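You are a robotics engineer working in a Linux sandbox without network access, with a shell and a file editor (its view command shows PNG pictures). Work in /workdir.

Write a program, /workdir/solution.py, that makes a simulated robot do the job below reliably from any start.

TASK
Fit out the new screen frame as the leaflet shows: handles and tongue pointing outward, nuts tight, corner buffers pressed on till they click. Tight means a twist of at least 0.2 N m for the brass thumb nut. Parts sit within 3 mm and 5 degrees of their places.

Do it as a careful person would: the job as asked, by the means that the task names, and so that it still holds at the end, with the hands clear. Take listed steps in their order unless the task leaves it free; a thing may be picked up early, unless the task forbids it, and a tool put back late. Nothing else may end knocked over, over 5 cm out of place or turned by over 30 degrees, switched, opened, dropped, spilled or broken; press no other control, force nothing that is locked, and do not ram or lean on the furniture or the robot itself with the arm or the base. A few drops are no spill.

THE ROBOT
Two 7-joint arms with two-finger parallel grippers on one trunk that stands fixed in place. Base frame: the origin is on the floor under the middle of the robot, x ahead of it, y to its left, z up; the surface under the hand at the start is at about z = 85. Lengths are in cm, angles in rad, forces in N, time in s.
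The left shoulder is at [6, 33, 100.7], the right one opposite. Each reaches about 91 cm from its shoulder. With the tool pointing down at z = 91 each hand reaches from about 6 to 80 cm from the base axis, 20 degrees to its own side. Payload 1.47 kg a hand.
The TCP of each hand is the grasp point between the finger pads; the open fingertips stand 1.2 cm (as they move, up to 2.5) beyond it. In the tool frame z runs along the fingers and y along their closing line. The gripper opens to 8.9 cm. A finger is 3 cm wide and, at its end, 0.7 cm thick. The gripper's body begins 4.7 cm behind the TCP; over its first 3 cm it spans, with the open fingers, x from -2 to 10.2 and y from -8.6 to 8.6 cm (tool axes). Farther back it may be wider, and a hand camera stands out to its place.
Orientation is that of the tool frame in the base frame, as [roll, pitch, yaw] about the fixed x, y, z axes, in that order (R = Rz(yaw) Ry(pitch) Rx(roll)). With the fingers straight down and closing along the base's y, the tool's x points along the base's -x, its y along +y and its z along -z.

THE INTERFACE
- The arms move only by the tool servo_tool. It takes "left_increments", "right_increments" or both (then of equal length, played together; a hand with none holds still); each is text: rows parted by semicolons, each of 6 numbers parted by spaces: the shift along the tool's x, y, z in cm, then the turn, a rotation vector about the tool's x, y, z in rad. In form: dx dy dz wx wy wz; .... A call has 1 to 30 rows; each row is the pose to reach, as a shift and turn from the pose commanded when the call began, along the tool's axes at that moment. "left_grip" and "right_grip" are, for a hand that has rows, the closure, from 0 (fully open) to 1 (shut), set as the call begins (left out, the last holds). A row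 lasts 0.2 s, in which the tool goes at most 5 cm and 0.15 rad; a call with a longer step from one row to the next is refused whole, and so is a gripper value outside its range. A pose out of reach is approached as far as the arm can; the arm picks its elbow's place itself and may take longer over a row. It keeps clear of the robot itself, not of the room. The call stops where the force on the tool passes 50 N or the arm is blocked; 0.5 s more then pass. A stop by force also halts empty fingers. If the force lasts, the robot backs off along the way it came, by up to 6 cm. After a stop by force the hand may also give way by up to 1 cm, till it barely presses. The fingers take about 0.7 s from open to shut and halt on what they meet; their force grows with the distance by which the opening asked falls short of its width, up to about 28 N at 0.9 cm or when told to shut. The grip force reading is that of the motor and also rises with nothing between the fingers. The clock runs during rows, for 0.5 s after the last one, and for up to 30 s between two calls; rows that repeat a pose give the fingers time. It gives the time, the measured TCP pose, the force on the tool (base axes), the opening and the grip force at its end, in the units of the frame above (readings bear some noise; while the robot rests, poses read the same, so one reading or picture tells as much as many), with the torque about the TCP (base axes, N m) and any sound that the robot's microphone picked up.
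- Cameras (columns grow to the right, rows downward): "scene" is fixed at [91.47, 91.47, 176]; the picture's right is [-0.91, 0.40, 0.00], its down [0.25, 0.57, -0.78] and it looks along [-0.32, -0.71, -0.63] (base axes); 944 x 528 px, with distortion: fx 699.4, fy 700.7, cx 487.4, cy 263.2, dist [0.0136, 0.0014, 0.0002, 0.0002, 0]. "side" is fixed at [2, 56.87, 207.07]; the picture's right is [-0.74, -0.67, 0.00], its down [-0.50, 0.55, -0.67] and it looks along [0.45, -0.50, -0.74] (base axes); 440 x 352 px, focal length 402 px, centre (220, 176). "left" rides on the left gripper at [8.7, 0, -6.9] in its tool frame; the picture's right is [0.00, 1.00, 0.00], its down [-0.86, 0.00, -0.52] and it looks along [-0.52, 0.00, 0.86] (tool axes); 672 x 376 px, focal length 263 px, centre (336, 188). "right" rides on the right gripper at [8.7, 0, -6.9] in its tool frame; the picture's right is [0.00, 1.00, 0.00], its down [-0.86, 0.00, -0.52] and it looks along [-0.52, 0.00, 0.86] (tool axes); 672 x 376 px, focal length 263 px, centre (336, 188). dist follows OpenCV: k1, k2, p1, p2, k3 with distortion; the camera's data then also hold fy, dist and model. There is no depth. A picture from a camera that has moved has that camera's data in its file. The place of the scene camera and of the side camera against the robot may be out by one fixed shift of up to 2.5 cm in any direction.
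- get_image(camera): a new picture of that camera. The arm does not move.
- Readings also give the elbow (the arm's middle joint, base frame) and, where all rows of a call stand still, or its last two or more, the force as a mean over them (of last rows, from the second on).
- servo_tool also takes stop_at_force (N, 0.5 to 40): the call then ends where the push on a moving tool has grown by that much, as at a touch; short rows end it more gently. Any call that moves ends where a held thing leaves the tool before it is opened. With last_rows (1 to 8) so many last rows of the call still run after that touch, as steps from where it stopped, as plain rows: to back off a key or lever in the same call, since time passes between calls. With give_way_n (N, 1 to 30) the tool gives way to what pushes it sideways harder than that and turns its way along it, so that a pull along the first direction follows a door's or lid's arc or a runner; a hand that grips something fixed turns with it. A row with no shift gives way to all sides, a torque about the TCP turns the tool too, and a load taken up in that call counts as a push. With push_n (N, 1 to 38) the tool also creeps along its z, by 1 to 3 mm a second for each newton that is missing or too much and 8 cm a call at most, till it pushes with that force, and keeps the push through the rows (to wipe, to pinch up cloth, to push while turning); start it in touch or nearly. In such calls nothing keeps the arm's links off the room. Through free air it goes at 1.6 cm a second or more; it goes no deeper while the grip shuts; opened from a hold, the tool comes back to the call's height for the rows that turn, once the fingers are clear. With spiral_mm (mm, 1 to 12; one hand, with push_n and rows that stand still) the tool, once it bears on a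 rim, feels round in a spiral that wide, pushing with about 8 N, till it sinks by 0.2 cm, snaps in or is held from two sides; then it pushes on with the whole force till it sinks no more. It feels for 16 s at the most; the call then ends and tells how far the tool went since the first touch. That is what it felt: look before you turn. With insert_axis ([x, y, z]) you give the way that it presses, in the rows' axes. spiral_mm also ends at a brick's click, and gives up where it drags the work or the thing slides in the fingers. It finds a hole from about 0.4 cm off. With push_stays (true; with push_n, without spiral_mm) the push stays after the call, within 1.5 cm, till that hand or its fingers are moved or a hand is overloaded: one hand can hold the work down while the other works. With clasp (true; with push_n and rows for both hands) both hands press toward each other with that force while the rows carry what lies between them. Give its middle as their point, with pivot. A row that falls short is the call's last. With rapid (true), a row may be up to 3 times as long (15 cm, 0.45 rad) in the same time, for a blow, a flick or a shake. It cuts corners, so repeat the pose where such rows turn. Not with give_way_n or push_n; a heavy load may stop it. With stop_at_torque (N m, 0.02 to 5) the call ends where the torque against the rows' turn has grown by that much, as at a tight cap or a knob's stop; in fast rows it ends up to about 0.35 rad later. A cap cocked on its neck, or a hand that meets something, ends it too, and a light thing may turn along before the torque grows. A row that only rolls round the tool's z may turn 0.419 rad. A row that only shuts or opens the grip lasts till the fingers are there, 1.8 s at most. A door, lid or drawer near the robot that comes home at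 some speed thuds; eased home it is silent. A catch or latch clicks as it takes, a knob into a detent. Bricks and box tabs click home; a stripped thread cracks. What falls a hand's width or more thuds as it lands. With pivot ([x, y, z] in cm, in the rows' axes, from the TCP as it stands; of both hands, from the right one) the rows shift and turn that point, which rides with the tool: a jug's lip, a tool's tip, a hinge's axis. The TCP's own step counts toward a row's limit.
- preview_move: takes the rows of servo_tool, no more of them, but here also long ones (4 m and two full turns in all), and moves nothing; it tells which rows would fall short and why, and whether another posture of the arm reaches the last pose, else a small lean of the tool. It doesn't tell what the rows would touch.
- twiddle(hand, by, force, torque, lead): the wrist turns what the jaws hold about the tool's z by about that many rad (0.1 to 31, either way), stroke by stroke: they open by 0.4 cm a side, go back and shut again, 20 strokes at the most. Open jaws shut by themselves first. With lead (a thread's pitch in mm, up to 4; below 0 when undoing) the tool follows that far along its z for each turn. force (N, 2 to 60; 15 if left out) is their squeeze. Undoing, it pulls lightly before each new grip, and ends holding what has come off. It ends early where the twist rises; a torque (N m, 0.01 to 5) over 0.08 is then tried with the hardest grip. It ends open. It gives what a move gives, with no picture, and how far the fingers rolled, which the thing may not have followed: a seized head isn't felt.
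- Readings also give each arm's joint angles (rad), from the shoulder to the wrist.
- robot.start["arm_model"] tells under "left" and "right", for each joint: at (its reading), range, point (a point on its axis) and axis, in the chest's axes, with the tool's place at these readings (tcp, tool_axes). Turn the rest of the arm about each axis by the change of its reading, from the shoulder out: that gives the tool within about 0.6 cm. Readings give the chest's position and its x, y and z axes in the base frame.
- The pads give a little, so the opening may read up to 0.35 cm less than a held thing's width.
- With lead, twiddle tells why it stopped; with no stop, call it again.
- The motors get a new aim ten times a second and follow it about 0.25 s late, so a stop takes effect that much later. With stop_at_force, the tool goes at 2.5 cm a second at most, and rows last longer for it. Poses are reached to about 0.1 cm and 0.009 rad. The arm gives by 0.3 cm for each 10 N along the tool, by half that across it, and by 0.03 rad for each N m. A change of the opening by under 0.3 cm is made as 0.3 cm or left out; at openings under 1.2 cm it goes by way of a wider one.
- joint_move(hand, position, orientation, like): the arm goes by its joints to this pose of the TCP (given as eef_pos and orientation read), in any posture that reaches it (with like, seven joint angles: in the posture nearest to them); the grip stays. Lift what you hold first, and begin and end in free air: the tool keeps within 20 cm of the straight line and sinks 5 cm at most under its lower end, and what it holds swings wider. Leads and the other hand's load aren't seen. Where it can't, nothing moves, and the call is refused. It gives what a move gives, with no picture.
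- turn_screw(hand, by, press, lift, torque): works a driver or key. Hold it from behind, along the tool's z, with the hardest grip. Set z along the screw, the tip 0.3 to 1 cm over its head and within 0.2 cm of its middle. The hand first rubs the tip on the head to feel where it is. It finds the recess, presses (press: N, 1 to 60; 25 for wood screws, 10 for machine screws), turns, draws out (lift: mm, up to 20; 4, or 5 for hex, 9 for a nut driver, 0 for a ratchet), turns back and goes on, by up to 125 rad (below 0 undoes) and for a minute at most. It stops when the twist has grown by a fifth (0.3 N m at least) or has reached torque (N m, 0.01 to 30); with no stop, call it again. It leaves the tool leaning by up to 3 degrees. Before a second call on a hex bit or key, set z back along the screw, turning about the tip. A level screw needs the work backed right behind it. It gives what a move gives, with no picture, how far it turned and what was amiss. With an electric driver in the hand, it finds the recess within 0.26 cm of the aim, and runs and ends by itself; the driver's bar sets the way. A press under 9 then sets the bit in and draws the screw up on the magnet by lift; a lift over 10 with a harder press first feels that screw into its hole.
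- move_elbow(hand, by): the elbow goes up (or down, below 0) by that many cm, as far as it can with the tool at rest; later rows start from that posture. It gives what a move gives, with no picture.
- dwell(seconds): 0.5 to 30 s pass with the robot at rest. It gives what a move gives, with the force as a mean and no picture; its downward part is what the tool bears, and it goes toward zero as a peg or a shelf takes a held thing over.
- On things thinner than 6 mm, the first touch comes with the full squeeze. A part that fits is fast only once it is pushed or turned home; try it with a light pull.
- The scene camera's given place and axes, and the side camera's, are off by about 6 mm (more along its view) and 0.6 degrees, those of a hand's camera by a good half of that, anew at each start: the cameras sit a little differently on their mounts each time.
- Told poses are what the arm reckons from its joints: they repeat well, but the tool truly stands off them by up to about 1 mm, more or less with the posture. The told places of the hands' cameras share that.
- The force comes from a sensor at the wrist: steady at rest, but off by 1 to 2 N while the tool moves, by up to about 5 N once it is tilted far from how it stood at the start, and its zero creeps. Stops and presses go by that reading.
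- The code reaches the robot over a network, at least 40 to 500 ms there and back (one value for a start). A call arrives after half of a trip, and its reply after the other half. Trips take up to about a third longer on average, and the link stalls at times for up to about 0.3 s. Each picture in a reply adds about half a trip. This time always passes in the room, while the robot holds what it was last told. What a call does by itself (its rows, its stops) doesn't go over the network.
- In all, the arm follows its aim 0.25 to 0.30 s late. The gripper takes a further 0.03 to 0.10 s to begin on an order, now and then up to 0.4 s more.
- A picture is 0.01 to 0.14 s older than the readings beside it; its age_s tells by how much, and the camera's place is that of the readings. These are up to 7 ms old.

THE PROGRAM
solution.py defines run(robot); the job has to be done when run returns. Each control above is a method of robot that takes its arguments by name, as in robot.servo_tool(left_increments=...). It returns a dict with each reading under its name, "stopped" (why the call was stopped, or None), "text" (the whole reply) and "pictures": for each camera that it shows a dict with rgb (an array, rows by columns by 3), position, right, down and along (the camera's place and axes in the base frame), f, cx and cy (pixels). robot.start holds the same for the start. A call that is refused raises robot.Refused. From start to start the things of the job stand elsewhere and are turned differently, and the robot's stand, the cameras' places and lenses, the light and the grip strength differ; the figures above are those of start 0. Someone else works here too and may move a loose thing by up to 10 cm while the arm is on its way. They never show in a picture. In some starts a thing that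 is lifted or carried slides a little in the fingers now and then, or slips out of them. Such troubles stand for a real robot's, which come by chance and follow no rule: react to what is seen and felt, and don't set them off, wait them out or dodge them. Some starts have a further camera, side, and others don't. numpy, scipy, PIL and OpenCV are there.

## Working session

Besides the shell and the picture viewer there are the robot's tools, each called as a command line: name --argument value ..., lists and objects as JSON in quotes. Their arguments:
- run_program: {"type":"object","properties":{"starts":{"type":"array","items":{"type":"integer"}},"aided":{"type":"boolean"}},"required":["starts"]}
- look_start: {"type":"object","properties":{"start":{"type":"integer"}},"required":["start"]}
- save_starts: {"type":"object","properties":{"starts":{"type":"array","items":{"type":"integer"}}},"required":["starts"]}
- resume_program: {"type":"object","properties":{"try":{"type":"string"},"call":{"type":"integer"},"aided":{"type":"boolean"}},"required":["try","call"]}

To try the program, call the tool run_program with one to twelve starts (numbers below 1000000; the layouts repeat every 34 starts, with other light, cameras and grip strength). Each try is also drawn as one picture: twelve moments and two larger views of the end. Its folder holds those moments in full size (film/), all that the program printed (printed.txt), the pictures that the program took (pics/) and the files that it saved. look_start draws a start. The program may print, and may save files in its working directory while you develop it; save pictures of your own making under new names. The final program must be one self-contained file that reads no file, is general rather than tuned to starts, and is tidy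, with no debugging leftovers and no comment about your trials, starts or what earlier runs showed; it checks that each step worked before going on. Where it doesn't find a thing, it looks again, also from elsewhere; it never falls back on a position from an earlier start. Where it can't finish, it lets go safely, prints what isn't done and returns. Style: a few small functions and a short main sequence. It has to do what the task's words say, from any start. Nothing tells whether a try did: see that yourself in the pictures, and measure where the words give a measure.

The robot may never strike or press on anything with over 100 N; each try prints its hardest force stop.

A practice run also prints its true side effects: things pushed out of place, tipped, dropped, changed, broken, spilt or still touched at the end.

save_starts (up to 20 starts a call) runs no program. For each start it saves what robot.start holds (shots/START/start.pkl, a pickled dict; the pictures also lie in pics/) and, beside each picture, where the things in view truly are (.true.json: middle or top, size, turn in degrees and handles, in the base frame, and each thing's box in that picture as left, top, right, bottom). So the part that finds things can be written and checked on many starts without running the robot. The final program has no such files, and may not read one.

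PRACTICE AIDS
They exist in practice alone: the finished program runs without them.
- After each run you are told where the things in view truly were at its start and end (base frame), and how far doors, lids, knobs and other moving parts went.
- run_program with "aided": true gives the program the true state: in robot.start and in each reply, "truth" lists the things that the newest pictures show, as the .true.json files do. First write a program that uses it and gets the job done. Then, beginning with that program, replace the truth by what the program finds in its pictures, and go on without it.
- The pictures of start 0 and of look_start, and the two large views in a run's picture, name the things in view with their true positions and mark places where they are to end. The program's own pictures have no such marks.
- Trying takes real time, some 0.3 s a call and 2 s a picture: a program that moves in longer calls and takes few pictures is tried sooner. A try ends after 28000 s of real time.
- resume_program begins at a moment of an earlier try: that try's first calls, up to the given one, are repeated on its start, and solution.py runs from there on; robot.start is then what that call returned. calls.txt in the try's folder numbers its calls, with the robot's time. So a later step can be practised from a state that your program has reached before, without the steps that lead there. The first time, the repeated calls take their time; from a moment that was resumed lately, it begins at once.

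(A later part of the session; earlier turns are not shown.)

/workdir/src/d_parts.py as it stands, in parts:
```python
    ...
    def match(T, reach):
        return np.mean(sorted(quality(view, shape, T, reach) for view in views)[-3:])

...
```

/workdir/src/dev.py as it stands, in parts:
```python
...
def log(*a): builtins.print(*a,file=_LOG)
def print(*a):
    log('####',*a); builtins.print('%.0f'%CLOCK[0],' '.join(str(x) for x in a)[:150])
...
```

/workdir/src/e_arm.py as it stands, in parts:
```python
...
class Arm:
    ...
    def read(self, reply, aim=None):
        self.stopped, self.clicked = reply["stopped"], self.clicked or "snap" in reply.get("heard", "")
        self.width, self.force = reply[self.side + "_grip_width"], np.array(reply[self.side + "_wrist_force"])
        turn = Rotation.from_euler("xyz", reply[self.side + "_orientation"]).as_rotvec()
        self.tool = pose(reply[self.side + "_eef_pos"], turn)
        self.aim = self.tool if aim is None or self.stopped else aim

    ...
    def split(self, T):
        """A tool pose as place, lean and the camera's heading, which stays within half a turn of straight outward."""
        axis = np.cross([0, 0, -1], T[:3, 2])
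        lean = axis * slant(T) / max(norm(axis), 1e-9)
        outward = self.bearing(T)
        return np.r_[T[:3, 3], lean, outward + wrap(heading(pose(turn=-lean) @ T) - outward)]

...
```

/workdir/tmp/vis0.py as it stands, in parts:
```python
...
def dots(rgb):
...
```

run_program --starts '[46,47,48,49,52,53,56,57]' --aided true

```text
start 46: the program ran to its end; ended at 1265 s after 704 calls; force stops 0; side effects: none; picture: runs/031_start46/film.png
truly, at the start (base frame, cm): screen handle middle [74.0, 32.5, 87.6], turned -90.0 degrees; screen handle middle [74.0, 22.2, 87.6], turned -90.0 degrees; register tongue middle [75.8, -25.0, 86.8], turned 180.0 degrees; brass thumb nut middle [67.0, -19.0, 87.0], turned -90.0 degrees; brass thumb nut middle [67.0, -25.0, 87.0], turned -90.0 degrees; brass thumb nut middle [67.0, -31.0, 87.0], turned -90.0 degrees; corner buffer middle [61.0, 34.5, 87.8], turned -90.0 degrees; corner buffer middle [61.0, -19.0, 87.8], turned -90.0 degrees; corner buffer middle [61.0, -25.0, 87.8], turned -90.0 degrees; corner buffer middle [61.0, -31.0, 87.8], turned -90.0 degrees; front panel of the first station middle [42.7, -68.2, 85.0], its own corners [[38.8, -52.5, 85.0], [38.4, -82.5, 85.0], [49.0, -84.9, 85.0], [50.2, -53.1, 85.0]], 100% lying open; small squeegee middle [53.7, 57.0, 88.4], turned -90.0 degrees; first near register stop middle [19.2, -69.6, 84.3], slid to 0.0 (shut -4.0, open 4.0); middle panel of the first station middle [58.9, -69.7, 85.0], its own corners [[55.0, -54.2, 85.0], [54.7, -84.0, 85.0], [65.1, -86.0, 85.0], [66.4, -55.0, 85.0]], 100% lying open
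truly, at the end (base frame, cm): screen handle middle [67.5, 14.3, 89.2], turned 90.0 degrees; screen handle middle [67.5, -12.3, 89.2], turned -90.0 degrees; register tongue middle [56.0, 1.1, 89.2], turned -180.0 degrees; brass thumb nut middle [67.5, 12.3, 90.6], turned -153.0 degrees; brass thumb nut middle [67.5, -10.3, 90.6], turned -107.0 degrees; brass thumb nut middle [58.2, 1.0, 90.6], turned 57.0 degrees; corner buffer middle [76.8, 12.3, 90.2], turned -103.0 degrees; corner buffer middle [58.2, -10.3, 90.2], turned -84.0 degrees; corner buffer middle [76.8, -10.3, 90.2], turned -76.0 degrees; corner buffer middle [58.2, 12.3, 90.2], turned -62.0 degrees; small squeegee middle [53.7, 57.0, 88.4], turned -90.0 degrees; front panel of the first station middle [42.7, -68.2, 85.0], its own corners [[38.8, -52.5, 85.0], [38.4, -82.5, 85.0], [49.0, -84.9, 85.0], [50.2, -53.1, 85.0]], 100% lying open; first near wing screw middle [18.8, -69.6, 87.5], turned to 0.0 degrees (shut 0.0, open 180.0); middle panel of the first station middle [58.9, -69.7, 85.0], its own corners [[55.0, -54.2, 85.0], [54.7, -84.0, 85.0], [65.1, -86.0, 85.0], [66.4, -55.0, 85.0]], 100% lying open; sample screen middle [72.5, 57.0, 86.3], turned -90.0 degrees; first near register stop middle [19.2, -69.6, 84.3], slid to 0.0 (shut -4.0, open 4.0)
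truly, parts that move: first near register stop slides from -40 (shut) to 40 (open) mm: 0 at the start, 0 to 0 on the way, 0 at the end; first near wing screw turns from 0 (shut) to 180 (open) degrees: 0 at the start, 0 to 0 on the way, 0 at the end
305 Trying again: test drop of handle
419 Trying again: test drop of tongue
600 Trying again: test drop of nut
1007 Trying again: test drop of buffer
1259 The frame is fitted out.

start 47: the program ran to its end; ended at 675 s after 380 calls; force stops 0; side effects: none; picture: runs/031_start47/film.png
truly, at the start (base frame, cm): screen handle middle [74.0, 32.5, 87.6], turned -90.0 degrees; screen handle middle [74.0, 22.2, 87.6], turned -90.0 degrees; register tongue middle [75.8, -25.0, 86.8], turned 180.0 degrees; brass thumb nut middle [67.0, -19.0, 87.0], turned -90.0 degrees; brass thumb nut middle [67.0, -25.0, 87.0], turned -90.0 degrees; brass thumb nut middle [67.0, -31.0, 87.0], turned -90.0 degrees; corner buffer middle [61.0, 34.5, 87.8], turned -90.0 degrees; corner buffer middle [61.0, -19.0, 87.8], turned -90.0 degrees; corner buffer middle [61.0, -25.0, 87.8], turned -90.0 degrees; corner buffer middle [61.0, -31.0, 87.8], turned -90.0 degrees; front panel of the first station middle [42.7, -68.2, 85.0], its own corners [[38.8, -52.5, 85.0], [38.4, -82.5, 85.0], [49.0, -84.9, 85.0], [50.2, -53.1, 85.0]], 100% lying open; first near register stop middle [19.2, -69.6, 84.3], slid to 0.0 (shut -4.0, open 4.0); middle panel of the first station middle [58.9, -69.7, 85.0], its own corners [[55.0, -54.2, 85.0], [54.7, -84.0, 85.0], [65.1, -86.0, 85.0], [66.4, -55.0, 85.0]], 100% lying open; screen parts board middle [65.0, 1.0, 86.0], turned -90.0 degrees; new screen frame middle [67.5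, 1.0, 88.3], turned -90.0 degrees
truly, at the end (base frame, cm): screen handle middle [58.1, 8.5, 90.0], turned 101.0 degrees; screen handle middle [67.7, 14.6, 87.4], turned 88.0 degrees; register tongue middle [72.6, -29.9, 86.8], turned -173.0 degrees; brass thumb nut middle [63.2, -25.0, 87.0], turned -83.0 degrees; brass thumb nut middle [63.8, -30.9, 87.0], turned -83.0 degrees; brass thumb nut middle [64.5, -36.9, 87.0], turned -83.0 degrees; corner buffer middle [51.2, 27.5, 87.8], turned -84.0 degrees; corner buffer middle [57.2, -25.6, 87.8], turned -84.0 degrees; corner buffer middle [57.9, -31.6, 87.8], turned -83.0 degrees; corner buffer middle [58.6, -37.6, 87.8], turned -84.0 degrees; small squeegee middle [53.7, 57.0, 88.4], turned -90.0 degrees; front panel of the first station middle [42.7, -68.2, 85.0], its own corners [[38.8, -52.5, 85.0], [38.4, -82.5, 85.0], [49.0, -84.9, 85.0], [50.2, -53.1, 85.0]], 100% lying open; first near wing screw middle [18.8, -69.6, 87.5], turned to 0.0 degrees (shut 0.0, open 180.0); middle panel of the first station middle [58.9, -69.7, 85.0], its own corners [[55.0, -54.2, 85.0], [54.7, -84.0, 85.0], [65.1, -86.0, 85.0], [66.4, -55.0, 85.0]], 100% lying open; sample screen middle [72.5, 57.0, 86.3], turned -90.0 degrees; first near register stop middle [19.2, -69.6, 84.3], slid to 0.0 (shut -4.0, open 4.0)
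truly, parts that move: first near register stop slides from -40 (shut) to 40 (open) mm: 0 at the start, 0 to 0 on the way, 0 at the end; first near wing screw turns from 0 (shut) to 180 (open) degrees: 0 at the start, 0 to 0 on the way, 0 at the end
326 Trying again: the handle does not go on
333 Trying again: test drop of handle
406 Trying again: the handle is not on its seat
441 Trying again: the fingers met something
477 Trying again: the fingers met something
518 Trying again: the fingers met something
557 Trying again: the fingers met something
592 Trying again: the fingers met something
626 Trying again: the fingers met something
668 Trying again: the fingers met something
668 Stopped: the handle could not be fitted. Not done: left handle, right handle, tongue, right nut, tongue's nut, left nut, far left buffer, far right bu

start 48: the program ran to its end; ended at 2068 s after 1160 calls; force stops 0; side effects: none; picture: runs/031_start48/film.png
truly, at the start (base frame, cm): screen handle middle [74.0, 32.5, 87.6], turned -90.0 degrees; screen handle middle [74.0, 22.2, 87.6], turned -90.0 degrees; register tongue middle [75.8, -25.0, 86.8], turned 180.0 degrees; brass thumb nut middle [67.0, -19.0, 87.0], turned -90.0 degrees; brass thumb nut middle [67.0, -25.0, 87.0], turned -90.0 degrees; brass thumb nut middle [67.0, -31.0, 87.0], turned -90.0 degrees; corner buffer middle [61.0, 34.5, 87.8], turned -90.0 degrees; corner buffer middle [61.0, -19.0, 87.8], turned -90.0 degrees; corner buffer middle [61.0, -25.0, 87.8], turned -90.0 degrees; corner buffer middle [61.0, -31.0, 87.8], turned -90.0 degrees; small squeegee middle [53.7, 57.0, 88.4], turned -90.0 degrees
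truly, at the end (base frame, cm): screen handle middle [67.5, 14.4, 89.2], turned 90.0 degrees; screen handle middle [67.5, -12.2, 89.2], turned -90.0 degrees; register tongue middle [56.0, 1.0, 89.2], turned 180.0 degrees; brass thumb nut middle [58.2, 1.0, 90.6], turned -9.0 degrees; brass thumb nut middle [67.5, 12.3, 90.6], turned -51.0 degrees; brass thumb nut middle [67.5, -10.3, 90.6], turned -126.0 degrees; corner buffer middle [76.8, 12.3, 90.2], turned -95.0 degrees; corner buffer middle [58.2, -10.3, 90.2], turned -58.0 degrees; corner buffer middle [76.8, -10.3, 90.2], turned -79.0 degrees; corner buffer middle [58.2, 12.3, 90.2], turned 65.0 degrees; small squeegee middle [53.7, 57.0, 88.4], turned -90.0 degrees; front panel of the first station middle [42.7, -68.2, 85.0], its own corners [[38.8, -52.5, 85.0], [38.4, -82.5, 85.0], [49.0, -84.9, 85.0], [50.2, -53.1, 85.0]], 100% lying open; first near wing screw middle [18.8, -69.6, 87.5], turned to 0.0 degrees (shut 0.0, open 180.0); middle panel of the first station middle [58.9, -69.7, 85.0], its own corners [[55.0, -54.2, 85.0], [54.7, -84.0, 85.0], [65.1, -86.0, 85.0], [66.4, -55.0, 85.0]], 100% lying open; sample screen middle [72.5, 57.0, 86.3], turned -90.0 degrees; first near register stop middle [19.2, -69.6, 84.3], slid to 0.0 (shut -4.0, open 4.0)
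truly, parts that move: first near wing screw turns from 0 (shut) to 180 (open) degrees: 0 at the start, 0 to 0 on the way, 0 at the end; first near register stop slides from -40 (shut) to 40 (open) mm: 0 at the start, 0 to 0 on the way, 0 at the end
317 Trying again: test drop of handle
390 Trying again: test drop of tongue
454 Trying again: test drop of nut
675 Trying again: the nut has not caught the thread
1121 Trying again: the fingers met something
1315 Trying again: the fingers met something
1937 Trying again: test drop of buffer
2063 The frame is fitted out.

start 49: the program ran to its end; ended at 1717 s after 909 calls; force stops 0; side effects: none; picture: runs/031_start49/film.png
truly, at the start (base frame, cm): screen handle middle [74.0, 32.5, 87.6], turned -90.0 degrees; screen handle middle [74.0, 22.2, 87.6], turned -90.0 degrees; register tongue middle [75.8, -25.0, 86.8], turned 180.0 degrees; brass thumb nut middle [67.0, -19.0, 87.0], turned -90.0 degrees; brass thumb nut middle [67.0, -25.0, 87.0], turned -90.0 degrees; brass thumb nut middle [67.0, -31.0, 87.0], turned -90.0 degrees; corner buffer middle [61.0, 34.5, 87.8], turned -90.0 degrees; corner buffer middle [61.0, -19.0, 87.8], turned -90.0 degrees; corner buffer middle [61.0, -25.0, 87.8], turned -90.0 degrees; corner buffer middle [61.0, -31.0, 87.8], turned -90.0 degrees; front panel of the first station middle [42.7, -68.2, 85.0], its own corners [[38.8, -52.5, 85.0], [38.4, -82.5, 85.0], [49.0, -84.9, 85.0], [50.2, -53.1, 85.0]], 100% lying open; first near wing screw middle [18.8, -69.6, 87.5], turned to 0.0 degrees (shut 0.0, open 180.0); first near register stop middle [19.2, -69.6, 84.3], slid to 0.0 (shut -4.0, open 4.0); small squeegee middle [53.7, 57.0, 88.4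], turned -90.0 degrees; middle panel of the first station middle [58.9, -69.7, 85.0], its own corners [[55.0, -54.2, 85.0], [54.7, -84.0, 85.0], [65.1, -86.0, 85.0], [66.4, -55.0, 85.0]], 100% lying open
truly, at the end (base frame, cm): screen handle middle [67.5, 14.4, 89.2], turned 90.0 degrees; screen handle middle [67.5, -12.2, 89.2], turned -90.0 degrees; register tongue middle [56.0, 1.1, 89.2], turned 180.0 degrees; brass thumb nut middle [58.2, 1.1, 90.6], turned -17.0 degrees; brass thumb nut middle [67.5, 12.4, 90.6], turned 60.0 degrees; brass thumb nut middle [67.5, -10.2, 90.6], turned -95.0 degrees; corner buffer middle [76.8, 12.4, 90.2], turned -131.0 degrees; corner buffer middle [58.2, -10.2, 90.2], turned -68.0 degrees; corner buffer middle [76.8, -10.2, 90.2], turned -78.0 degrees; corner buffer middle [58.2, 12.4, 90.2], turned 0.0 degrees; small squeegee middle [53.7, 57.0, 88.4], turned -90.0 degrees; front panel of the first station middle [42.7, -68.2, 85.0], its own corners [[38.8, -52.5, 85.0], [38.4, -82.5, 85.0], [49.0, -84.9, 85.0], [50.2, -53.1, 85.0]], 100% lying open; first near wing screw middle [18.8, -69.6, 87.5], turned to 0.0 degrees (shut 0.0, open 180.0); middle panel of the first station middle [58.9, -69.7, 85.0], its own corners [[55.0, -54.2, 85.0], [54.7, -84.0, 85.0], [65.1, -86.0, 85.0], [66.4, -55.0, 85.0]], 100% lying open; sample screen middle [72.5, 57.0, 86.3], turned -90.0 degrees; first near register stop middle [19.2, -69.6, 84.3], slid to 0.0 (shut -4.0, open 4.0)
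truly, parts that move: first near wing screw turns from 0 (shut) to 180 (open) degrees: 0 at the start, 0 to 0 on the way, 0 at the end; first near register stop slides from -40 (shut) to 40 (open) mm: 0 at the start, 0 to 0 on the way, 0 at the end
336 Trying again: test drop of handle
450 Trying again: the fingers met something
496 Trying again: test drop of tongue
566 Trying again: test drop of nut
1086 Trying again: the fingers met something
1575 Trying again: test drop of buffer
1712 The frame is fitted out.

start 52: the program ran to its end; ended at 1385 s after 742 calls; force stops 0; side effects: none; picture: runs/031_start52/film.png
truly, at the start (base frame, cm): screen handle middle [74.0, 32.5, 87.6], turned -90.0 degrees; screen handle middle [74.0, 22.2, 87.6], turned -90.0 degrees; register tongue middle [75.8, -25.0, 86.8], turned 180.0 degrees; brass thumb nut middle [67.0, -19.0, 87.0], turned -90.0 degrees; brass thumb nut middle [67.0, -25.0, 87.0], turned -90.0 degrees; brass thumb nut middle [67.0, -31.0, 87.0], turned -90.0 degrees; corner buffer middle [61.0, 34.5, 87.8], turned -90.0 degrees; corner buffer middle [61.0, -19.0, 87.8], turned -90.0 degrees; corner buffer middle [61.0, -25.0, 87.8], turned -90.0 degrees; corner buffer middle [61.0, -31.0, 87.8], turned -90.0 degrees; front panel of the first station middle [42.7, -68.2, 85.0], its own corners [[38.8, -52.5, 85.0], [38.4, -82.5, 85.0], [49.0, -84.9, 85.0], [50.2, -53.1, 85.0]], 100% lying open; first near wing screw middle [18.8, -69.6, 87.5], turned to 0.0 degrees (shut 0.0, open 180.0); first near register stop middle [19.2, -69.6, 84.3], slid to 0.0 (shut -4.0, open 4.0); small squeegee middle [53.7, 57.0, 88.4], turned -90.0 degrees; middle panel of the first station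 middle [58.9, -69.7, 85.0], its own corners [[55.0, -54.2, 85.0], [54.7, -84.0, 85.0], [65.1, -86.0, 85.0], [66.4, -55.0, 85.0]], 100% lying open
truly, at the end (base frame, cm): screen handle middle [67.5, 14.2, 89.2], turned 90.0 degrees; screen handle middle [67.6, -12.3, 89.2], turned -90.0 degrees; register tongue middle [56.1, 0.9, 89.2], turned -180.0 degrees; brass thumb nut middle [67.5, 12.2, 90.6], turned -152.0 degrees; brass thumb nut middle [58.3, 0.9, 90.6], turned -158.0 degrees; brass thumb nut middle [67.6, -10.4, 90.6], turned -119.0 degrees; corner buffer middle [76.8, 12.3, 90.2], turned -83.0 degrees; corner buffer middle [76.9, -10.3, 90.2], turned -73.0 degrees; corner buffer middle [58.2, 12.2, 90.2], turned -108.0 degrees; corner buffer middle [58.3, -10.4, 90.2], turned -70.0 degrees; small squeegee middle [53.7, 57.0, 88.4], turned -90.0 degrees; front panel of the first station middle [42.7, -68.2, 85.0], its own corners [[38.8, -52.5, 85.0], [38.4, -82.5, 85.0], [49.0, -84.9, 85.0], [50.2, -53.1, 85.0]], 100% lying open; first near wing screw middle [18.8, -69.6, 87.5], turned to 0.0 degrees (shut 0.0, open 180.0); middle panel of the first station middle [58.9, -69.7, 85.0], its own corners [[55.0, -54.2, 85.0], [54.7, -84.0, 85.0], [65.1, -86.0, 85.0], [66.4, -55.0, 85.0]], 100% lying open; sample screen middle [72.5, 57.0, 86.3], turned -90.0 degrees; first near register stop middle [19.2, -69.6, 84.3], slid to 0.0 (shut -4.0, open 4.0)
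truly, parts that move: first near wing screw turns from 0 (shut) to 180 (open) degrees: 0 at the start, 0 to 0 on the way, 0 at the end; first near register stop slides from -40 (shut) to 40 (open) mm: 0 at the start, 0 to 0 on the way, 0 at the end
323 Trying again: test drop of handle
434 Trying again: test drop of tongue
518 Trying again: test drop of nut
684 Trying again: the nut is no longer there
1248 Trying again: test drop of buffer
1377 The frame is fitted out.

start 53: the program ran to its end; ended at 1459 s after 780 calls; force stops 0; side effects: none; picture: runs/031_start53/film.png
truly, at the start (base frame, cm): screen handle middle [74.0, 32.5, 87.6], turned -90.0 degrees; screen handle middle [74.0, 22.2, 87.6], turned -90.0 degrees; register tongue middle [75.8, -25.0, 86.8], turned 180.0 degrees; brass thumb nut middle [67.0, -19.0, 87.0], turned -90.0 degrees; brass thumb nut middle [67.0, -25.0, 87.0], turned -90.0 degrees; brass thumb nut middle [67.0, -31.0, 87.0], turned -90.0 degrees; corner buffer middle [61.0, 34.5, 87.8], turned -90.0 degrees; corner buffer middle [61.0, -19.0, 87.8], turned -90.0 degrees; corner buffer middle [61.0, -25.0, 87.8], turned -90.0 degrees; corner buffer middle [61.0, -31.0, 87.8], turned -90.0 degrees; front panel of the first station middle [42.7, -68.2, 85.0], its own corners [[38.8, -52.4, 85.0], [38.4, -82.5, 85.0], [49.0, -84.9, 85.0], [50.2, -53.0, 85.0]], 100% lying open; first near register stop middle [19.3, -69.6, 84.3], slid to 0.0 (shut -4.0, open 4.0); middle panel of the first station middle [59.0, -69.7, 85.0], its own corners [[55.0, -54.1, 85.0], [54.7, -84.0, 85.0], [65.1, -86.0, 85.0], [66.4, -55.0, 85.0]], 100% lying open; screen parts board middle [65.0, 1.0, 86.0], turned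 -90.0 degrees; new screen frame middle [67.5, 1.0, 88.3], turned -90.0 degrees
truly, at the end (base frame, cm): screen handle middle [60.2, 16.3, 89.2], turned 78.0 degrees; screen handle middle [54.7, -9.6, 90.0], turned -102.0 degrees; register tongue middle [46.3, 5.7, 89.6], turned 168.0 degrees; brass thumb nut middle [52.4, 8.2, 87.9], turned 108.0 degrees; brass thumb nut middle [58.3, -12.4, 87.0], turned -179.0 degrees; brass thumb nut middle [52.4, -5.8, 91.3], turned -137.0 degrees; corner buffer middle [56.3, 38.0, 87.8], turned -97.0 degrees; corner buffer middle [49.5, -15.1, 87.8], turned -97.0 degrees; corner buffer middle [48.7, -21.0, 87.8], turned -97.0 degrees; corner buffer middle [48.0, -27.0, 87.8], turned -97.0 degrees; front panel of the first station middle [42.7, -68.2, 85.0], its own corners [[38.8, -52.4, 85.0], [38.4, -82.5, 85.0], [49.0, -84.9, 85.0], [50.2, -53.0, 85.0]], 100% lying open; first near wing screw middle [18.8, -69.6, 87.5], turned to 0.0 degrees (shut 0.0, open 180.0); middle panel of the first station middle [59.0, -69.7, 85.0], its own corners [[55.0, -54.1, 85.0], [54.7, -84.0, 85.0], [65.1, -86.0, 85.0], [66.4, -55.0, 85.0]], 100% lying open; sample screen middle [72.4, 56.9, 86.3], turned -97.0 degrees; first near register stop middle [19.3, -69.6, 84.3], slid to 0.0 (shut -4.0, open 4.0)
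truly, parts that move: first near register stop slides from -40 (shut) to 40 (open) mm: 0 at the start, 0 to 0 on the way, 0 at the end; first near wing screw turns from 0 (shut) to 180 (open) degrees: 0 at the start, 0 to 0 on the way, 0 at the end
324 Trying again: test drop of handle
445 Trying again: test drop of tongue
579 Trying again: test drop of nut
744 Trying again: the nut has not caught the thread
854 Trying again: the nut has not caught the thread
930 Trying again: the nut is no longer there
990 Trying again: the nut has not caught the thread
1046 Trying again: the nut has not caught the thread
1188 Trying again: the nut has not caught the thread
1248 Trying again: the nut has not caught the thread
1348 Trying again: the nut has not caught the thread
1420 Trying again: the nut has not caught the thread
1420 Stopped: the nut could not be fitted. Not done: right nut, tongue's nut, left nut, far left buffer, far right buffer, near right buffer, near left buf

start 56: the program ran to its end; ended at 1276 s after 694 calls; force stops 0; side effects: none; picture: runs/031_start56/film.png
truly, at the start (base frame, cm): screen handle middle [74.0, 32.5, 87.6], turned -90.0 degrees; screen handle middle [74.0, 22.2, 87.6], turned -90.0 degrees; register tongue middle [75.8, -25.0, 86.8], turned 180.0 degrees; brass thumb nut middle [67.0, -19.0, 87.0], turned -90.0 degrees; brass thumb nut middle [67.0, -25.0, 87.0], turned -90.0 degrees; brass thumb nut middle [67.0, -31.0, 87.0], turned -90.0 degrees; corner buffer middle [61.0, 34.5, 87.8], turned -90.0 degrees; corner buffer middle [61.0, -19.0, 87.8], turned -90.0 degrees; corner buffer middle [61.0, -25.0, 87.8], turned -90.0 degrees; corner buffer middle [61.0, -31.0, 87.8], turned -90.0 degrees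; screen parts board middle [65.0, 1.0, 86.0], turned -90.0 degrees; new screen frame middle [67.5, 1.0, 88.3], turned -90.0 degrees
truly, at the end (base frame, cm): screen handle middle [67.6, 14.3, 89.2], turned 90.0 degrees; screen handle middle [67.6, -12.3, 89.2], turned -90.0 degrees; register tongue middle [56.0, 1.0, 89.2], turned -180.0 degrees; brass thumb nut middle [58.2, 1.0, 90.6], turned 164.0 degrees; brass thumb nut middle [67.5, -10.3, 90.6], turned -96.0 degrees; brass thumb nut middle [67.5, 12.3, 90.6], turned -28.0 degrees; corner buffer middle [76.8, 12.3, 90.2], turned -85.0 degrees; corner buffer middle [76.8, -10.3, 90.2], turned -78.0 degrees; corner buffer middle [58.2, 12.3, 90.2], turned -48.0 degrees; corner buffer middle [58.2, -10.3, 90.2], turned -53.0 degrees; small squeegee middle [53.7, 57.0, 88.4], turned -90.0 degrees; front panel of the first station middle [42.7, -68.2, 85.0], its own corners [[38.8, -52.5, 85.0], [38.4, -82.5, 85.0], [49.0, -84.9, 85.0], [50.2, -53.1, 85.0]], 100% lying open; first near wing screw middle [18.8, -69.6, 87.5], turned to 0.0 degrees (shut 0.0, open 180.0); middle panel of the first station middle [58.9, -69.7, 85.0], its own corners [[55.0, -54.2, 85.0], [54.7, -84.0, 85.0], [65.1, -86.0, 85.0], [66.4, -55.0, 85.0]], 100% lying open; sample screen middle [72.5, 57.0, 86.3], turned -90.0 degrees; first near register stop middle [19.2, -69.6, 84.3], slid to 0.0 (shut -4.0, open 4.0)
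truly, parts that move: first near wing screw turns from 0 (shut) to 180 (open) degrees: 0 at the start, 0 to 0 on the way, 0 at the end; first near register stop slides from -40 (shut) to 40 (open) mm: 0 at the start, 0 to 0 on the way, 0 at the end
311 Trying again: test drop of handle
420 Trying again: test drop of tongue
661 Trying again: test drop of nut
1102 Trying again: test drop of buffer
1271 The frame is fitted out.

start 57: the program ran to its end; ended at 1435 s after 782 calls; force stops 0; side effects: none; picture: runs/031_start57/film.png
truly, at the start (base frame, cm): screen handle middle [74.0, 32.5, 87.6], turned -90.0 degrees; screen handle middle [74.0, 22.2, 87.6], turned -90.0 degrees; register tongue middle [75.8, -25.0, 86.8], turned 180.0 degrees; brass thumb nut middle [67.0, -19.0, 87.0], turned -90.0 degrees; brass thumb nut middle [67.0, -25.0, 87.0], turned -90.0 degrees; brass thumb nut middle [67.0, -31.0, 87.0], turned -90.0 degrees; corner buffer middle [61.0, 34.5, 87.8], turned -90.0 degrees; corner buffer middle [61.0, -19.0, 87.8], turned -90.0 degrees; corner buffer middle [61.0, -25.0, 87.8], turned -90.0 degrees; corner buffer middle [61.0, -31.0, 87.8], turned -90.0 degrees; front panel of the first station middle [42.7, -68.2, 85.0], its own corners [[38.8, -52.5, 85.0], [38.4, -82.5, 85.0], [49.0, -84.9, 85.0], [50.2, -53.1, 85.0]], 100% lying open; small squeegee middle [53.7, 57.0, 88.4], turned -90.0 degrees; first near register stop middle [19.2, -69.6, 84.3], slid to 0.0 (shut -4.0, open 4.0); middle panel of the first station middle [58.9, -69.7, 85.0], its own corners [[55.0, -54.2, 85.0], [54.7, -84.0, 85.0], [65.1, -86.0, 85.0], [66.4, -55.0, 85.0]], 100% lying open
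truly, at the end (base frame, cm): screen handle middle [67.5, 14.2, 89.2], turned 90.0 degrees; screen handle middle [67.5, -12.3, 89.2], turned -90.0 degrees; register tongue middle [56.0, 0.9, 89.2], turned 180.0 degrees; brass thumb nut middle [67.5, -10.3, 90.6], turned 174.0 degrees; brass thumb nut middle [58.2, 1.0, 90.6], turned -14.0 degrees; brass thumb nut middle [67.5, 12.3, 90.6], turned -59.0 degrees; corner buffer middle [58.2, 12.3, 90.2], turned -172.0 degrees; corner buffer middle [76.8, 12.3, 90.2], turned -70.0 degrees; corner buffer middle [76.8, -10.3, 90.2], turned -68.0 degrees; corner buffer middle [58.2, -10.3, 90.2], turned -66.0 degrees; small squeegee middle [53.7, 57.0, 88.4], turned -90.0 degrees; front panel of the first station middle [42.7, -68.2, 85.0], its own corners [[38.8, -52.5, 85.0], [38.4, -82.5, 85.0], [49.0, -84.9, 85.0], [50.2, -53.1, 85.0]], 100% lying open; first near wing screw middle [18.8, -69.6, 87.5], turned to 0.0 degrees (shut 0.0, open 180.0); middle panel of the first station middle [58.9, -69.7, 85.0], its own corners [[55.0, -54.2, 85.0], [54.7, -84.0, 85.0], [65.1, -86.0, 85.0], [66.4, -55.0, 85.0]], 100% lying open; sample screen middle [72.5, 57.0, 86.3], turned -90.0 degrees
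truly, parts that move: first near register stop slides from -40 (shut) to 40 (open) mm: 0 at the start, 0 to 0 on the way, 0 at the end; first near wing screw turns from 0 (shut) to 180 (open) degrees: 0 at the start, 0 to 0 on the way, 0 at the end
332 Trying again: test drop of handle
409 Trying again: test drop of tongue
577 Trying again: test drop of nut
1073 Trying again: the nut is not tight
1152 Trying again: the buffer is no longer there
1316 Trying again: test drop of buffer
1429 The frame is fitted out.
```

```bash
cd /workdir; awk '/== plan/{p=1} p' runs/031_start47/log.txt | head -24 | cut -c1-175
```

```text
== plan handle left cost 36.5 gc 0.0 w 3.2 lean 0 [74.  34.5 87. ] tilt 0 sl 0 tw -0.0 -> [67.5 12.2 88.7] cpu 0.1
 283.2 r park<use                 p [ 39.96 -39.91 111.03] e [-0.04  0.09  0.03] r 0.002 f [ 0.   0.  -0.2] mz -0.02 w 0.00 q3 0.3 q7 -0.1  
 284.6 r park<use                 p [ 39.97 -40.   111.01] e [-0.03  0.    0.01] r 0.002 f [ 0.  -0.2  0. ] mz -0.02 w 0.00 q3 0.0 q7 -0.0  
 288.3 l grasp<install            p [73.96 34.55 95.31] e [-0.04  0.07  0.09] r 0.004 f [-0.1 -0.1  0.3] mz 0.00 w 4.36 q3 0.1 q7 0.0  
   [v052_l_confirm]
      locate handle q [0.93] [73.99 34.5  87.01] tilt 1 d [-0.01  0.02 -0.  ] [-0.002  0.009  0.002] truth [74.0, 32.5, 87.6] yaw -90.0 tilt 0 cpu 0.0
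 293.7 l grasp<install            p [74.04 34.42 89.58] e [ 0.04 -0.05 -0.08] r 0.005 f [0.  0.  0.3] mz 0.00 w 4.36 q3 0.1 q7 0.0  
   [v053_l_confirm]
      locate handle q [0.8] [74.04 34.53 87.01] tilt 1 d [ 0.04  0.03 -0.  ] [-0.002  0.005  0.001] truth [74.0, 32.5, 87.6] yaw -90.0 tilt 0 cpu 0.0
 296.7 l grip<grasp               p [74.04 34.42 89.59] e [0.01 0.01 0.01] r 0.002 f [0.2 0.  0.2] mz 0.01 w 3.20 q3 0.1 q7 0.0  
   [v054_l_confirm]
      locate handle q [0.76] [74.03 34.47 87.01] tilt 1 d [-0.   -0.07 -0.  ] [-0.001  0.004 -0.005] truth [74.0, 32.4, 87.6] yaw -90.0 tilt 0 cpu 0.0
 299.6 l carry<carry              p [74.08 34.34 95.23] e [ 0.04 -0.08 -0.04] r 0.002 f [-0.1 -0.1 -0.5] mz 0.00 w 3.20 q3 0.1 q7 0.0  
 304.4 l carry<carry              p [68.08 14.08 95.08] e [ 0.02 -0.08 -0.08] r 0.011 f [ 0.1  0.  -0.3] mz 0.01 w 3.20 q3 0.6 q7 -2.4  
 305.5 l carry<carry              p [67.49 12.16 95.07] e [ 0.   -0.07 -0.08] r 0.006 f [-0.1 -0.2 -0.2] mz 0.01 w 3.20 q3 0.6 q7 -2.6  
   [v055_l_align]
      locate handle q [0.84] [67.55 12.18 91.9 ] tilt 0 d [ 0.06  0.01 -0.6 ] [-0.001  0.005  0.001] truth [67.5, 14.2, 92.6] yaw 90.0 tilt 1 cpu 0.1
      frame 14 [67.483  0.937 86.362 -0.002] d [-0.009 -0.037 -0.008 -0.001]
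 307.8 l lower<fit_part           p [67.45 12.25 94.62] e [0.   0.04 0.03] r 0.001 f [ 0.1 -0.2 -0.2] mz 0.01 w 3.20 q3 0.6 q7 -2.6  
 310.9 l lower<fit_part           p [67.41 12.24 92.44] e [-0.04  0.03  0.99] r 0.002 f [ 0.  -0.6  0.8] mz 0.01 w 0.56 q3 0.6 q7 -2.6 stopped in row 12 (left hand): the force
 313.6 l push<lower               p [67.39 12.24 92.43] e  r 0.000 f [-1.3  0.7  9.1] mz 0.00 w 0.56 q3 0.6 q7 -2.6  
 315.9 l push<lower               p [67.38 12.25 92.43] e  r 0.000 f [ 0.4 -0.8  1. ] mz 0.02 w 0.56 q3 0.6 q7 -2.6  
 323.5 l push<lower               p [67.58 12.25 92.28] e  r 0.000 f [-1.   0.2  0.7] mz -0.01 w 0.56 q3 0.6 q7 -2.6 stopped in row 2 (left hand): it sank and bears again, or 
 325.8 l push<lower               p [67.58 12.25 92.28] e  r 0.000 f [-0.1 -0.1  0.6] mz 0.01 w 0.56 q3 0.6 q7 -2.6  
```

```bash
cd /workdir; grep -E "^####|^DROP|^== |  frame |drag_clear" runs/031_start53/log.txt | sed -n '14,48p' | cut -c1-150
```

```text
== landing [51.9  1.  86.3] tilt 0 sl 16 tw -1.0 st 45
== plan tongue left cost 1.7 gc 0.0 w 8.0 lean 0 [51.9  1.1 86.3] tilt 0 sl 0 tw 0.6 -> [58.1  1.  88.7] cpu 0.1
      frame 12 [67.514  0.928 86.539 -0.005] d [ 0.065 -0.028  0.013 -0.001]
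      frame 11 [67.521  0.913 86.522 -0.004] d [ 0.072 -0.043 -0.003 -0.   ]
== plan nut right cost 32.8 gc 0.0 w 2.6 lean 0 [ 67.  -25.   86.3] tilt 0 sl 0 tw 0.1 -> [ 67.4 -10.3  89.9] cpu 0.0
DROP nut forced [ 67.  -11.8  92.9]
#### Trying again: test drop of nut
== plan nut right cost 32.8 gc 0.0 w 2.6 lean 0 [ 67.  -31.   86.3] tilt 0 sl 0 tw -0.1 -> [ 67.4 -10.3  89.9] cpu 0.0
      frame 20 [67.435  1.001 86.534  0.004] d [-0.026  0.009  0.037 -0.001]
#### Trying again: the nut has not caught the thread
== landing [52.  -6.1 86.3] tilt 0 sl 0 tw 0.0 st 48
== plan nut right cost 3.1 gc 0.0 w 2.6 lean 0 [52.  -6.1 90.5] tilt 5 sl 5 tw -0.0 -> [ 67.5 -10.3  89.9] cpu 0.1
      frame 0 [67.461  0.992 86.496  0.005] d [-0. -0.  0. -0.]
#### Trying again: the nut has not caught the thread
== landing [52.  -6.1 86.3] tilt 0 sl 1 tw 0.0 st 47
== plan nut right cost 3.2 gc 0.0 w 2.6 lean 0 [ 55.4 -15.8  86.3] tilt 0 sl 0 tw 0.8 -> [ 67.5 -10.3  89.9] cpu 0.1
#### Trying again: the nut is no longer there
== plan nut right cost 3.4 gc 0.0 w 2.6 lean 0 [52.1 -6.1 90.5] tilt 6 sl 6 tw 0.8 -> [ 67.5 -10.3  89.9] cpu 0.1
      frame 0 [67.461  0.992 86.496  0.005] d [-0. -0.  0. -0.]
#### Trying again: the nut has not caught the thread
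== landing [52.  -6.1 86.3] tilt 0 sl 1 tw 0.1 st 48
== plan nut right cost 3.4 gc 0.0 w 2.6 lean 0 [52.4 -6.1 90.4] tilt 7 sl 7 tw -0.7 -> [ 67.5 -10.3  89.9] cpu 0.1
      frame 0 [67.461  0.992 86.496  0.005] d [-0. -0.  0. -0.]
#### Trying again: the nut has not caught the thread
== landing [52.  -6.1 86.3] tilt 0 sl 1 tw 0.1 st 47
== plan nut right cost 3.6 gc 0.0 w 2.6 lean 0 [52.  -5.9 90.6] tilt 0 sl 0 tw 1.4 -> [ 67.5 -10.3  89.9] cpu 0.1
      frame 0 [67.461  0.992 86.496  0.005] d [-0. -0.  0. -0.]
#### Trying again: the nut has not caught the thread
== landing [52.  -6.1 86.3] tilt 0 sl 1 tw 0.0 st 47
== plan nut right cost 3.5 gc 0.0 w 2.6 lean 0 [52.  -6.1 90.5] tilt 0 sl 0 tw -1.4 -> [ 67.5 -10.3  89.9] cpu 0.1
      frame 0 [67.461  0.992 86.496  0.005] d [-0. -0.  0. -0.]
#### Trying again: the nut has not caught the thread
== landing [52.  -6.1 86.3] tilt 0 sl 1 tw 0.0 st 48
== plan nut right cost 4.2 gc 0.0 w 2.6 lean 0 [ 55.5 -15.8  86.3] tilt 0 sl 0 tw -2.0 -> [ 67.5 -10.3  89.9] cpu 0.1
      frame 0 [67.461  0.992 86.496  0.005] d [-0. -0.  0. -0.]
```

```bash
cd /workdir; awk '/frame 20 \[67.435/{p=1} p' runs/031_start53/log.txt | head -14 | cut -c1-200; echo; awk '/does not go on/{p=1} p' runs/031_start47/log.txt | head -9 | cut -c1-150; grep -m1 "310.9 l lower" runs/031_start47/log.txt | cut -c130-330
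```

```text
      frame 20 [67.435  1.001 86.534  0.004] d [-0.026  0.009  0.037 -0.001]
 738.8 r lower<fit_part           p [ 67.5  -10.22  94.97] e [ 0.04  0.07 -0.07] r 0.002 f [-0.3  0.5 -0.9] mz 0.01 w 2.65 q3 0.2 q7 0.1  
 741.5 r lower<fit_part           p [ 67.51 -10.26  93.19] e [0.05 0.03 0.74] r 0.002 f [ 1.3  0.3 -2.9] mz 0.00 w 2.48 q3 0.2 q7 0.1 stopped in row 10 (right hand): the force on the tool changed by a
 743.5 r roll<screw_nut           p [ 67.49 -10.32  93.13] e [-0.05 -0.09 -0.02] r 0.004 f [-0.6 -2.  -5.2] mz 0.02 w 2.48 q3 -0.2 q7 2.2  
 744.5 r screw_nut<fit_part       p [ 67.49 -10.27  93.34] e [-0.05 -0.04 -0.11] r 0.006 f [-0.1 -2.2 -6.4] mz -0.03 w 2.48 q3 -0.2 q7 2.2  
#### Trying again: the nut has not caught the thread
== landing [52.  -6.1 86.3] tilt 0 sl 0 tw 0.0 st 48
 746.2 r carry<carry              p [ 67.46 -10.03  95.51] e [-0.08  0.2  -0.01] r 0.008 f [-0.4  2.7 -7.5] mz 0.01 w 2.52 q3 -0.2 q7 2.2  
 750.6 r carry<carry              p [51.95 -6.03 95.71] e [-0.03  0.03  0.2 ] r 0.003 f [-0.6 -0.1 -1. ] mz 0.00 w 2.48 q3 0.2 q7 0.0  
 753.0 r free_hand<install        p [52.   -5.99 93.25] e [0.02 0.07 4.74] r 0.002 f [-0.4  0.2 -0.1] mz 0.00 w 2.48 q3 0.2 q7 0.0 stopped in row 8 (right hand): the force on the tool changed by as mu
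 754.2 r grip<release             p [51.9  -5.99 93.23] e [-0.1   0.   -0.02] r 0.000 f [ 0.   0.2 -0.7] mz 0.00 w 3.60 q3 0.2 q7 0.0  
 755.4 r release<free_hand        p [51.92 -6.01 96.13] e [-0.08 -0.02 -0.07] r 0.002 f [-0.5  0.  -0.7] mz 0.00 w 3.60 q3 0.2 q7 0.0  
 759.2 r look_at<inspect          p [51.98 -6.18 97.51] e [-0.02 -0.09  0.01] r 0.004 f [ 0.   0.2 -0.4] mz -0.01 w 0.00 q3 0.4 q7 -2.0  
   [v111_r_look_at]

#### Trying again: the handle does not go on
== landing [52.   1.  86.2] tilt 0 sl 1 tw -1.0 st 51
 327.2 l carry<free_hand          p [67.63 12.26 95.75] e [ 0.05  0.01 -0.06] r 0.003 f [-0.6  0.1 -3.9] mz 0.01 w 0.60 q3 0.6 q7 -2.6  
 329.5 l carry<free_hand          p [58.36  5.71 95.89] e [0.36 0.42 0.11] r 0.010 f [ 4.2  4.5 -2.6] mz 0.01 w 0.56 q3 0.5 q7 -1.5  
 331.0 l grip<carry               p [58.36  5.7  95.93] e [0.36 0.41 0.15] r 0.011 f [0.2 0.2 0.4] mz 0.00 w 3.08 q3 0.5 q7 -1.5  
 331.9 l carry<free_hand          p [58.    5.31 97.76] e [-0.    0.02 -0.02] r 0.007 f [ 0.1 -0.2  0.1] mz 0.00 w 3.08 q3 0.5 q7 -1.5  
 333.2 l grip<carry               p [58.02  5.31 97.79] e [0.02 0.02 0.01] r 0.005 f [ 0.1 -0.1  0.4] mz 0.00 w 0.00 q3 0.5 q7 -1.5  
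DROP handle natural [58.   5.3 92.6]
#### Trying again: test drop of handle
 -2.6 stopped in row 12 (left hand): the force on the tool changed by as much as was asked; the commanded pose now l 
```

```bash
cd /workdir; cat > tmp/t_f.py <<'E'
import re,glob,numpy as np
rows=[];lifts=[];dots=[]
for f in sorted(glob.glob('runs/02[89]_*/log.txt')+glob.glob('runs/03[01]_*/log.txt')):
    L=open(f).read().split('\n'); last=None
    P=[(i,m) for i,l in enumerate(L) for m in [re.match(r' *([\d.]+) (.) (\S+) +p \[([^\]]*)\].* f \[([^\]]*)\] mz (\S+) w (\S+)',l)] if m]
    fz=lambda m: float(m[5].split()[2])
    for k,(i,m) in enumerate(P):
        if m[3].startswith('screw_nut<') and P[k-1][1][3].startswith('roll<'):
            j=k
            while not P[j][1][3].startswith(('carry','grip<grasp')): j-=1
            rows.append((round(fz(P[j][1])-fz(m),1),fz(P[k-1][1]),'NOT' if 'caught' in L[i+1] else '',f[5:8]+'/'+f[14:16]+'@'+m[1]))
        if m[3].startswith('carry') and P[k-1][1][3].startswith('grip<grasp'): lifts.append((round(fz(P[k-2][1])-fz(m),1),round(fz(P[k-1][1])-fz(m),1),fz(m),f[5:8]+'/'+f[14:16]+'@'+m[1]))
    v=None
    for l in L:
        m=re.match(r'\s+\[v\d+_._(\w+)\]',l); v=m[1] if m else v
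        m=re.match(r'\s+frame (\d+)',l)
        if m: dots.append((int(m[1]),v,f[5:8]+'/'+f[14:16]))
rows.sort(); print(len(rows),rows[:22],rows[len(rows)//2],rows[-2:])
lifts.sort(); print(len(lifts),lifts[:2],lifts[-5:]); lifts.sort(key=lambda r:r[1]); print(lifts[-4:]); print(min(r[2] for r in lifts))
import collections; print(sorted(collections.Counter((n,v) for n,v,f in dots if n<8 and f not in('031/47','031/53')).items()),len(dots))
E
python3 tmp/t_f.py; grep -B6 "not tight" runs/031_start57/log.txt | cut -c1-260
```

```text
177 [(-1.3, 0.2, '', '031/46@575.1'), (-1.2, -0.4, '', '029/55@1302.6'), (-1.1, -0.1, '', '029/47@570.7'), (-1.1, 0.1, '', '028/47@592.7'), (-1.0, -0.1, '', '029/54@819.4'), (-0.9, -0.1, '', '030/69@500.6'), (-0.9, 0.2, '', '030/64@625.1'), (-0.9, 0.3, '', '030/68@539.6'), (-0.9, 0.5, '', '031/48@1025.9'), (-0.8, -0.6, '', '030/64@939.5'), (-0.8, -0.5, '', '030/69@781.0'), (-0.8, -0.4, '', '030/67@481.5'), (-0.8, -0.1, '', '030/60@756.7'), (-0.8, 0.2, '', '030/66@957.7'), (-0.8, 0.6, '', '031/46@741.9'), (-0.7, -1.7, '', '030/66@726.4'), (-0.7, -0.6, '', '029/55@1126.7'), (-0.7, -0.2, '', '030/59@778.9'), (-0.7, -0.2, '', '031/56@820.6'), (-0.7, 0.4, '', '028/55@1560.6'), (-0.7, 1.4, '', '030/58@871.3'), (-0.6, -0.8, '', '029/50@1110.6')] (0.3, 0.0, '', '030/65@860.5') [(6.8, -4.8, '', '031/48@942.9'), (7.3, -4.4, '', '030/62@644.0')]
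473 [(-0.3, 0.0, -0.7, '031/52@1240.9'), (-0.3, 0.1, 0.7, '029/54@1426.6')] [(3.4, 2.7, -2.4, '029/54@581.5'), (3.4, 3.5, -3.4, '029/51@666.9'), (3.4, 3.7, -3.2, '030/61@379.1'), (3.4, 4.2, -3.3, '030/68@407.1'), (3.5, 4.8, -3.8, '031/53@438.6')]
[(2.3, 4.8, -2.6, '031/48@425.5'), (2.8, 4.8, -2.3, '031/52@480.1'), (3.5, 4.8, -3.8, '031/53@438.6'), (2.7, 5.4, -1.9, '029/49@406.7')]
-3.9
[((2, 'align'), 1), ((3, 'align'), 17), ((3, 'fit_part'), 14), ((4, 'align'), 6), ((4, 'fit_part'), 9), ((5, 'align'), 2), ((5, 'fit_part'), 3), ((6, 'align'), 5), ((6, 'fit_part'), 6)] 604
1030.4 l roll<screw_nut           p [67.53 12.24 92.8 ] e [ 0.03 -0.01 -0.04] r 0.012 f [-0.2  0.1 -1.5] mz 0.01 w 3.85 q3 -0.4 q7 2.2  
1031.4 l grip<screw_nut           p [67.52 12.23 92.84] e [ 0.02 -0.02  0.  ] r 0.008 f [-0.1  0.5 -0.4] mz 0.01 w 2.48 q3 -0.4 q7 2.2  
1033.5 l roll<screw_nut           p [67.53 12.24 92.8 ] e [ 0.02 -0.03  0.04] r 2.401 f [ 0.1  0.9 -0.7] mz -0.02 w 2.48 q3 0.0 q7 0.1 stopped in row 8 (left hand): the torque grew by the amount asked; the commanded pose is now the measured one 
1034.5 l grip<screw_nut           p [67.53 12.23 92.8 ] e [ 0.   -0.01  0.  ] r 0.000 f [ 0.   0.2 -0.8] mz 0.00 w 3.85 q3 0.0 q7 0.1  
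1035.6 l roll<screw_nut           p [67.5  12.2  92.85] e [-0.03 -0.03  0.05] r 0.002 f [-0.1  0.1 -0.3] mz 0.00 w 3.85 q3 -0.1 q7 0.8  
1073.2 l screw_nut<fit_part       p [67.63 12.24 92.79] e  r 0.000 f [ 0.   0.2 -0.9] mz 0.00 w 3.88 q3 0.5 q7 -2.6  {'fingers rolled': 6.301, 'strokes': 6}
#### Trying again: the nut is not tight
```

```bash
cd /workdir; sed -i "s/if m\[3\].startswith('screw_nut<') and /if m[3].startswith('screw_nut<') and 'rolled' not in L[i] and /" tmp/t_f.py; python3 tmp/t_f.py | head -1 | cut -c1-1100; grep -B7 "not caught" runs/031_start48/log.txt runs/029_start54/log.txt -h | cut -c1-150
```

```text
93 [(-0.6, -0.6, 'NOT', '031/48@675.1'), (-0.3, -1.0, 'NOT', '031/53@1348.2'), (-0.1, -1.3, 'NOT', '031/53@1420.0'), (-0.1, -1.0, 'NOT', '031/53@1187.5'), (-0.1, -0.8, 'NOT', '031/53@854.1'), (0.1, -1.0, 'NOT', '031/53@1248.1'), (0.1, -0.5, 'NOT', '029/54@621.4'), (0.5, -0.9, 'NOT', '031/53@989.6'), (0.6, -1.3, 'NOT', '031/53@1046.1'), (2.0, 0.1, '', '030/60@509.7'), (2.1, 0.9, '', '030/66@867.7'), (2.3, 1.4, '', '029/47@486.5'), (2.4, 0.0, '', '030/61@417.5'), (2.6, -0.5, '', '030/67@510.3'), (2.6, 1.6, '', '030/63@623.8'), (2.8, 1.5, '', '031/52@1096.5'), (2.9, -0.2, '', '031/56@734.8'), (3.2, 0.4, '', '031/57@803.5'), (3.4, 0.2, '', '030/68@448.3'), (3.4, 0.4, '', '029/46@833.9'), (3.6, -1.2, '', '030/59@416.1'), (3.6, -0.2, '', '029/51@1143.4')] (4.6, 1.1, '', '030/61@536.6') [(6.8, -4.8, '', '031/48@942.9'), (7.3, -4.4, '', '030/62@644.0')]
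   [v119_r_align]
      locate nut q [0.94] [ 67.4  -10.41  92.75] tilt 1 d [-0.    0.    0.04] [-0.011 -0.011 -0.051] truth [67.3, -10.4, 93.4] yaw -85.0 tilt 1 cpu 0.
      frame 19 [67.47   1.004 86.538  0.005] d [-0.063  0.008  0.07  -0.   ]
 670.3 r lower<fit_part           p [ 67.59 -10.14  95.1 ] e [0.05 0.05 0.04] r 0.000 f [-0.2 -0.4 -0.8] mz -0.01 w 2.60 q3 0.2 q7 0.1  
 672.5 r lower<fit_part           p [ 67.6  -10.2   93.29] e [ 0.06 -0.01  0.84] r 0.003 f [-0.1 -0.2 -3.4] mz -0.01 w 2.48 q3 0.2 q7 0.1 stopped in r
 674.3 r roll<screw_nut           p [ 67.52 -10.25  93.4 ] e [-0.03 -0.01  0.15] r 0.002 f [-3.2 -2.2 -0.6] mz -0.01 w 2.48 q3 -0.2 q7 2.2  
 675.1 r screw_nut<fit_part       p [ 67.58 -10.15  93.79] e [0.03 0.09 0.24] r 0.005 f [-0.5  0.1  0. ] mz 0.00 w 2.48 q3 -0.2 q7 2.2  
#### Trying again: the nut has not caught the thread
--
   [v105_r_align]
      locate nut q [0.87] [ 67.46 -10.25  92.62] tilt 1 d [-0.    0.   -0.02] [-0.003 -0.011 -0.054] truth [67.5, -10.2, 93.3] yaw -85.0 tilt 0 cpu 0.
      frame 20 [67.437  1.035 86.508  0.001] d [-0.018  0.026  0.054 -0.   ]
 616.3 r lower<fit_part           p [ 67.54 -10.2   94.94] e [0.01 0.04 0.01] r 0.000 f [-0.1 -0.4 -0.6] mz 0.01 w 2.65 q3 0.2 q7 0.2  
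 618.6 r lower<fit_part           p [ 67.54 -10.26  93.29] e [ 0.01 -0.02  0.87] r 0.003 f [ 0.4  0.6 -4.4] mz 0.01 w 2.65 q3 0.2 q7 0.2 stopped in ro
 620.4 r roll<screw_nut           p [ 67.46 -10.29  93.41] e [0.03 0.07 0.15] r 0.008 f [ 0.1  0.9 -0.5] mz 0.01 w 2.52 q3 -0.2 q7 2.2  
 621.4 r screw_nut<fit_part       p [ 67.4  -10.36  93.67] e [-0.03 -0.    0.11] r 0.007 f [-0.7 -0.2 -1. ] mz -0.01 w 2.52 q3 -0.2 q7 2.2  
#### Trying again: the nut has not caught the thread
```

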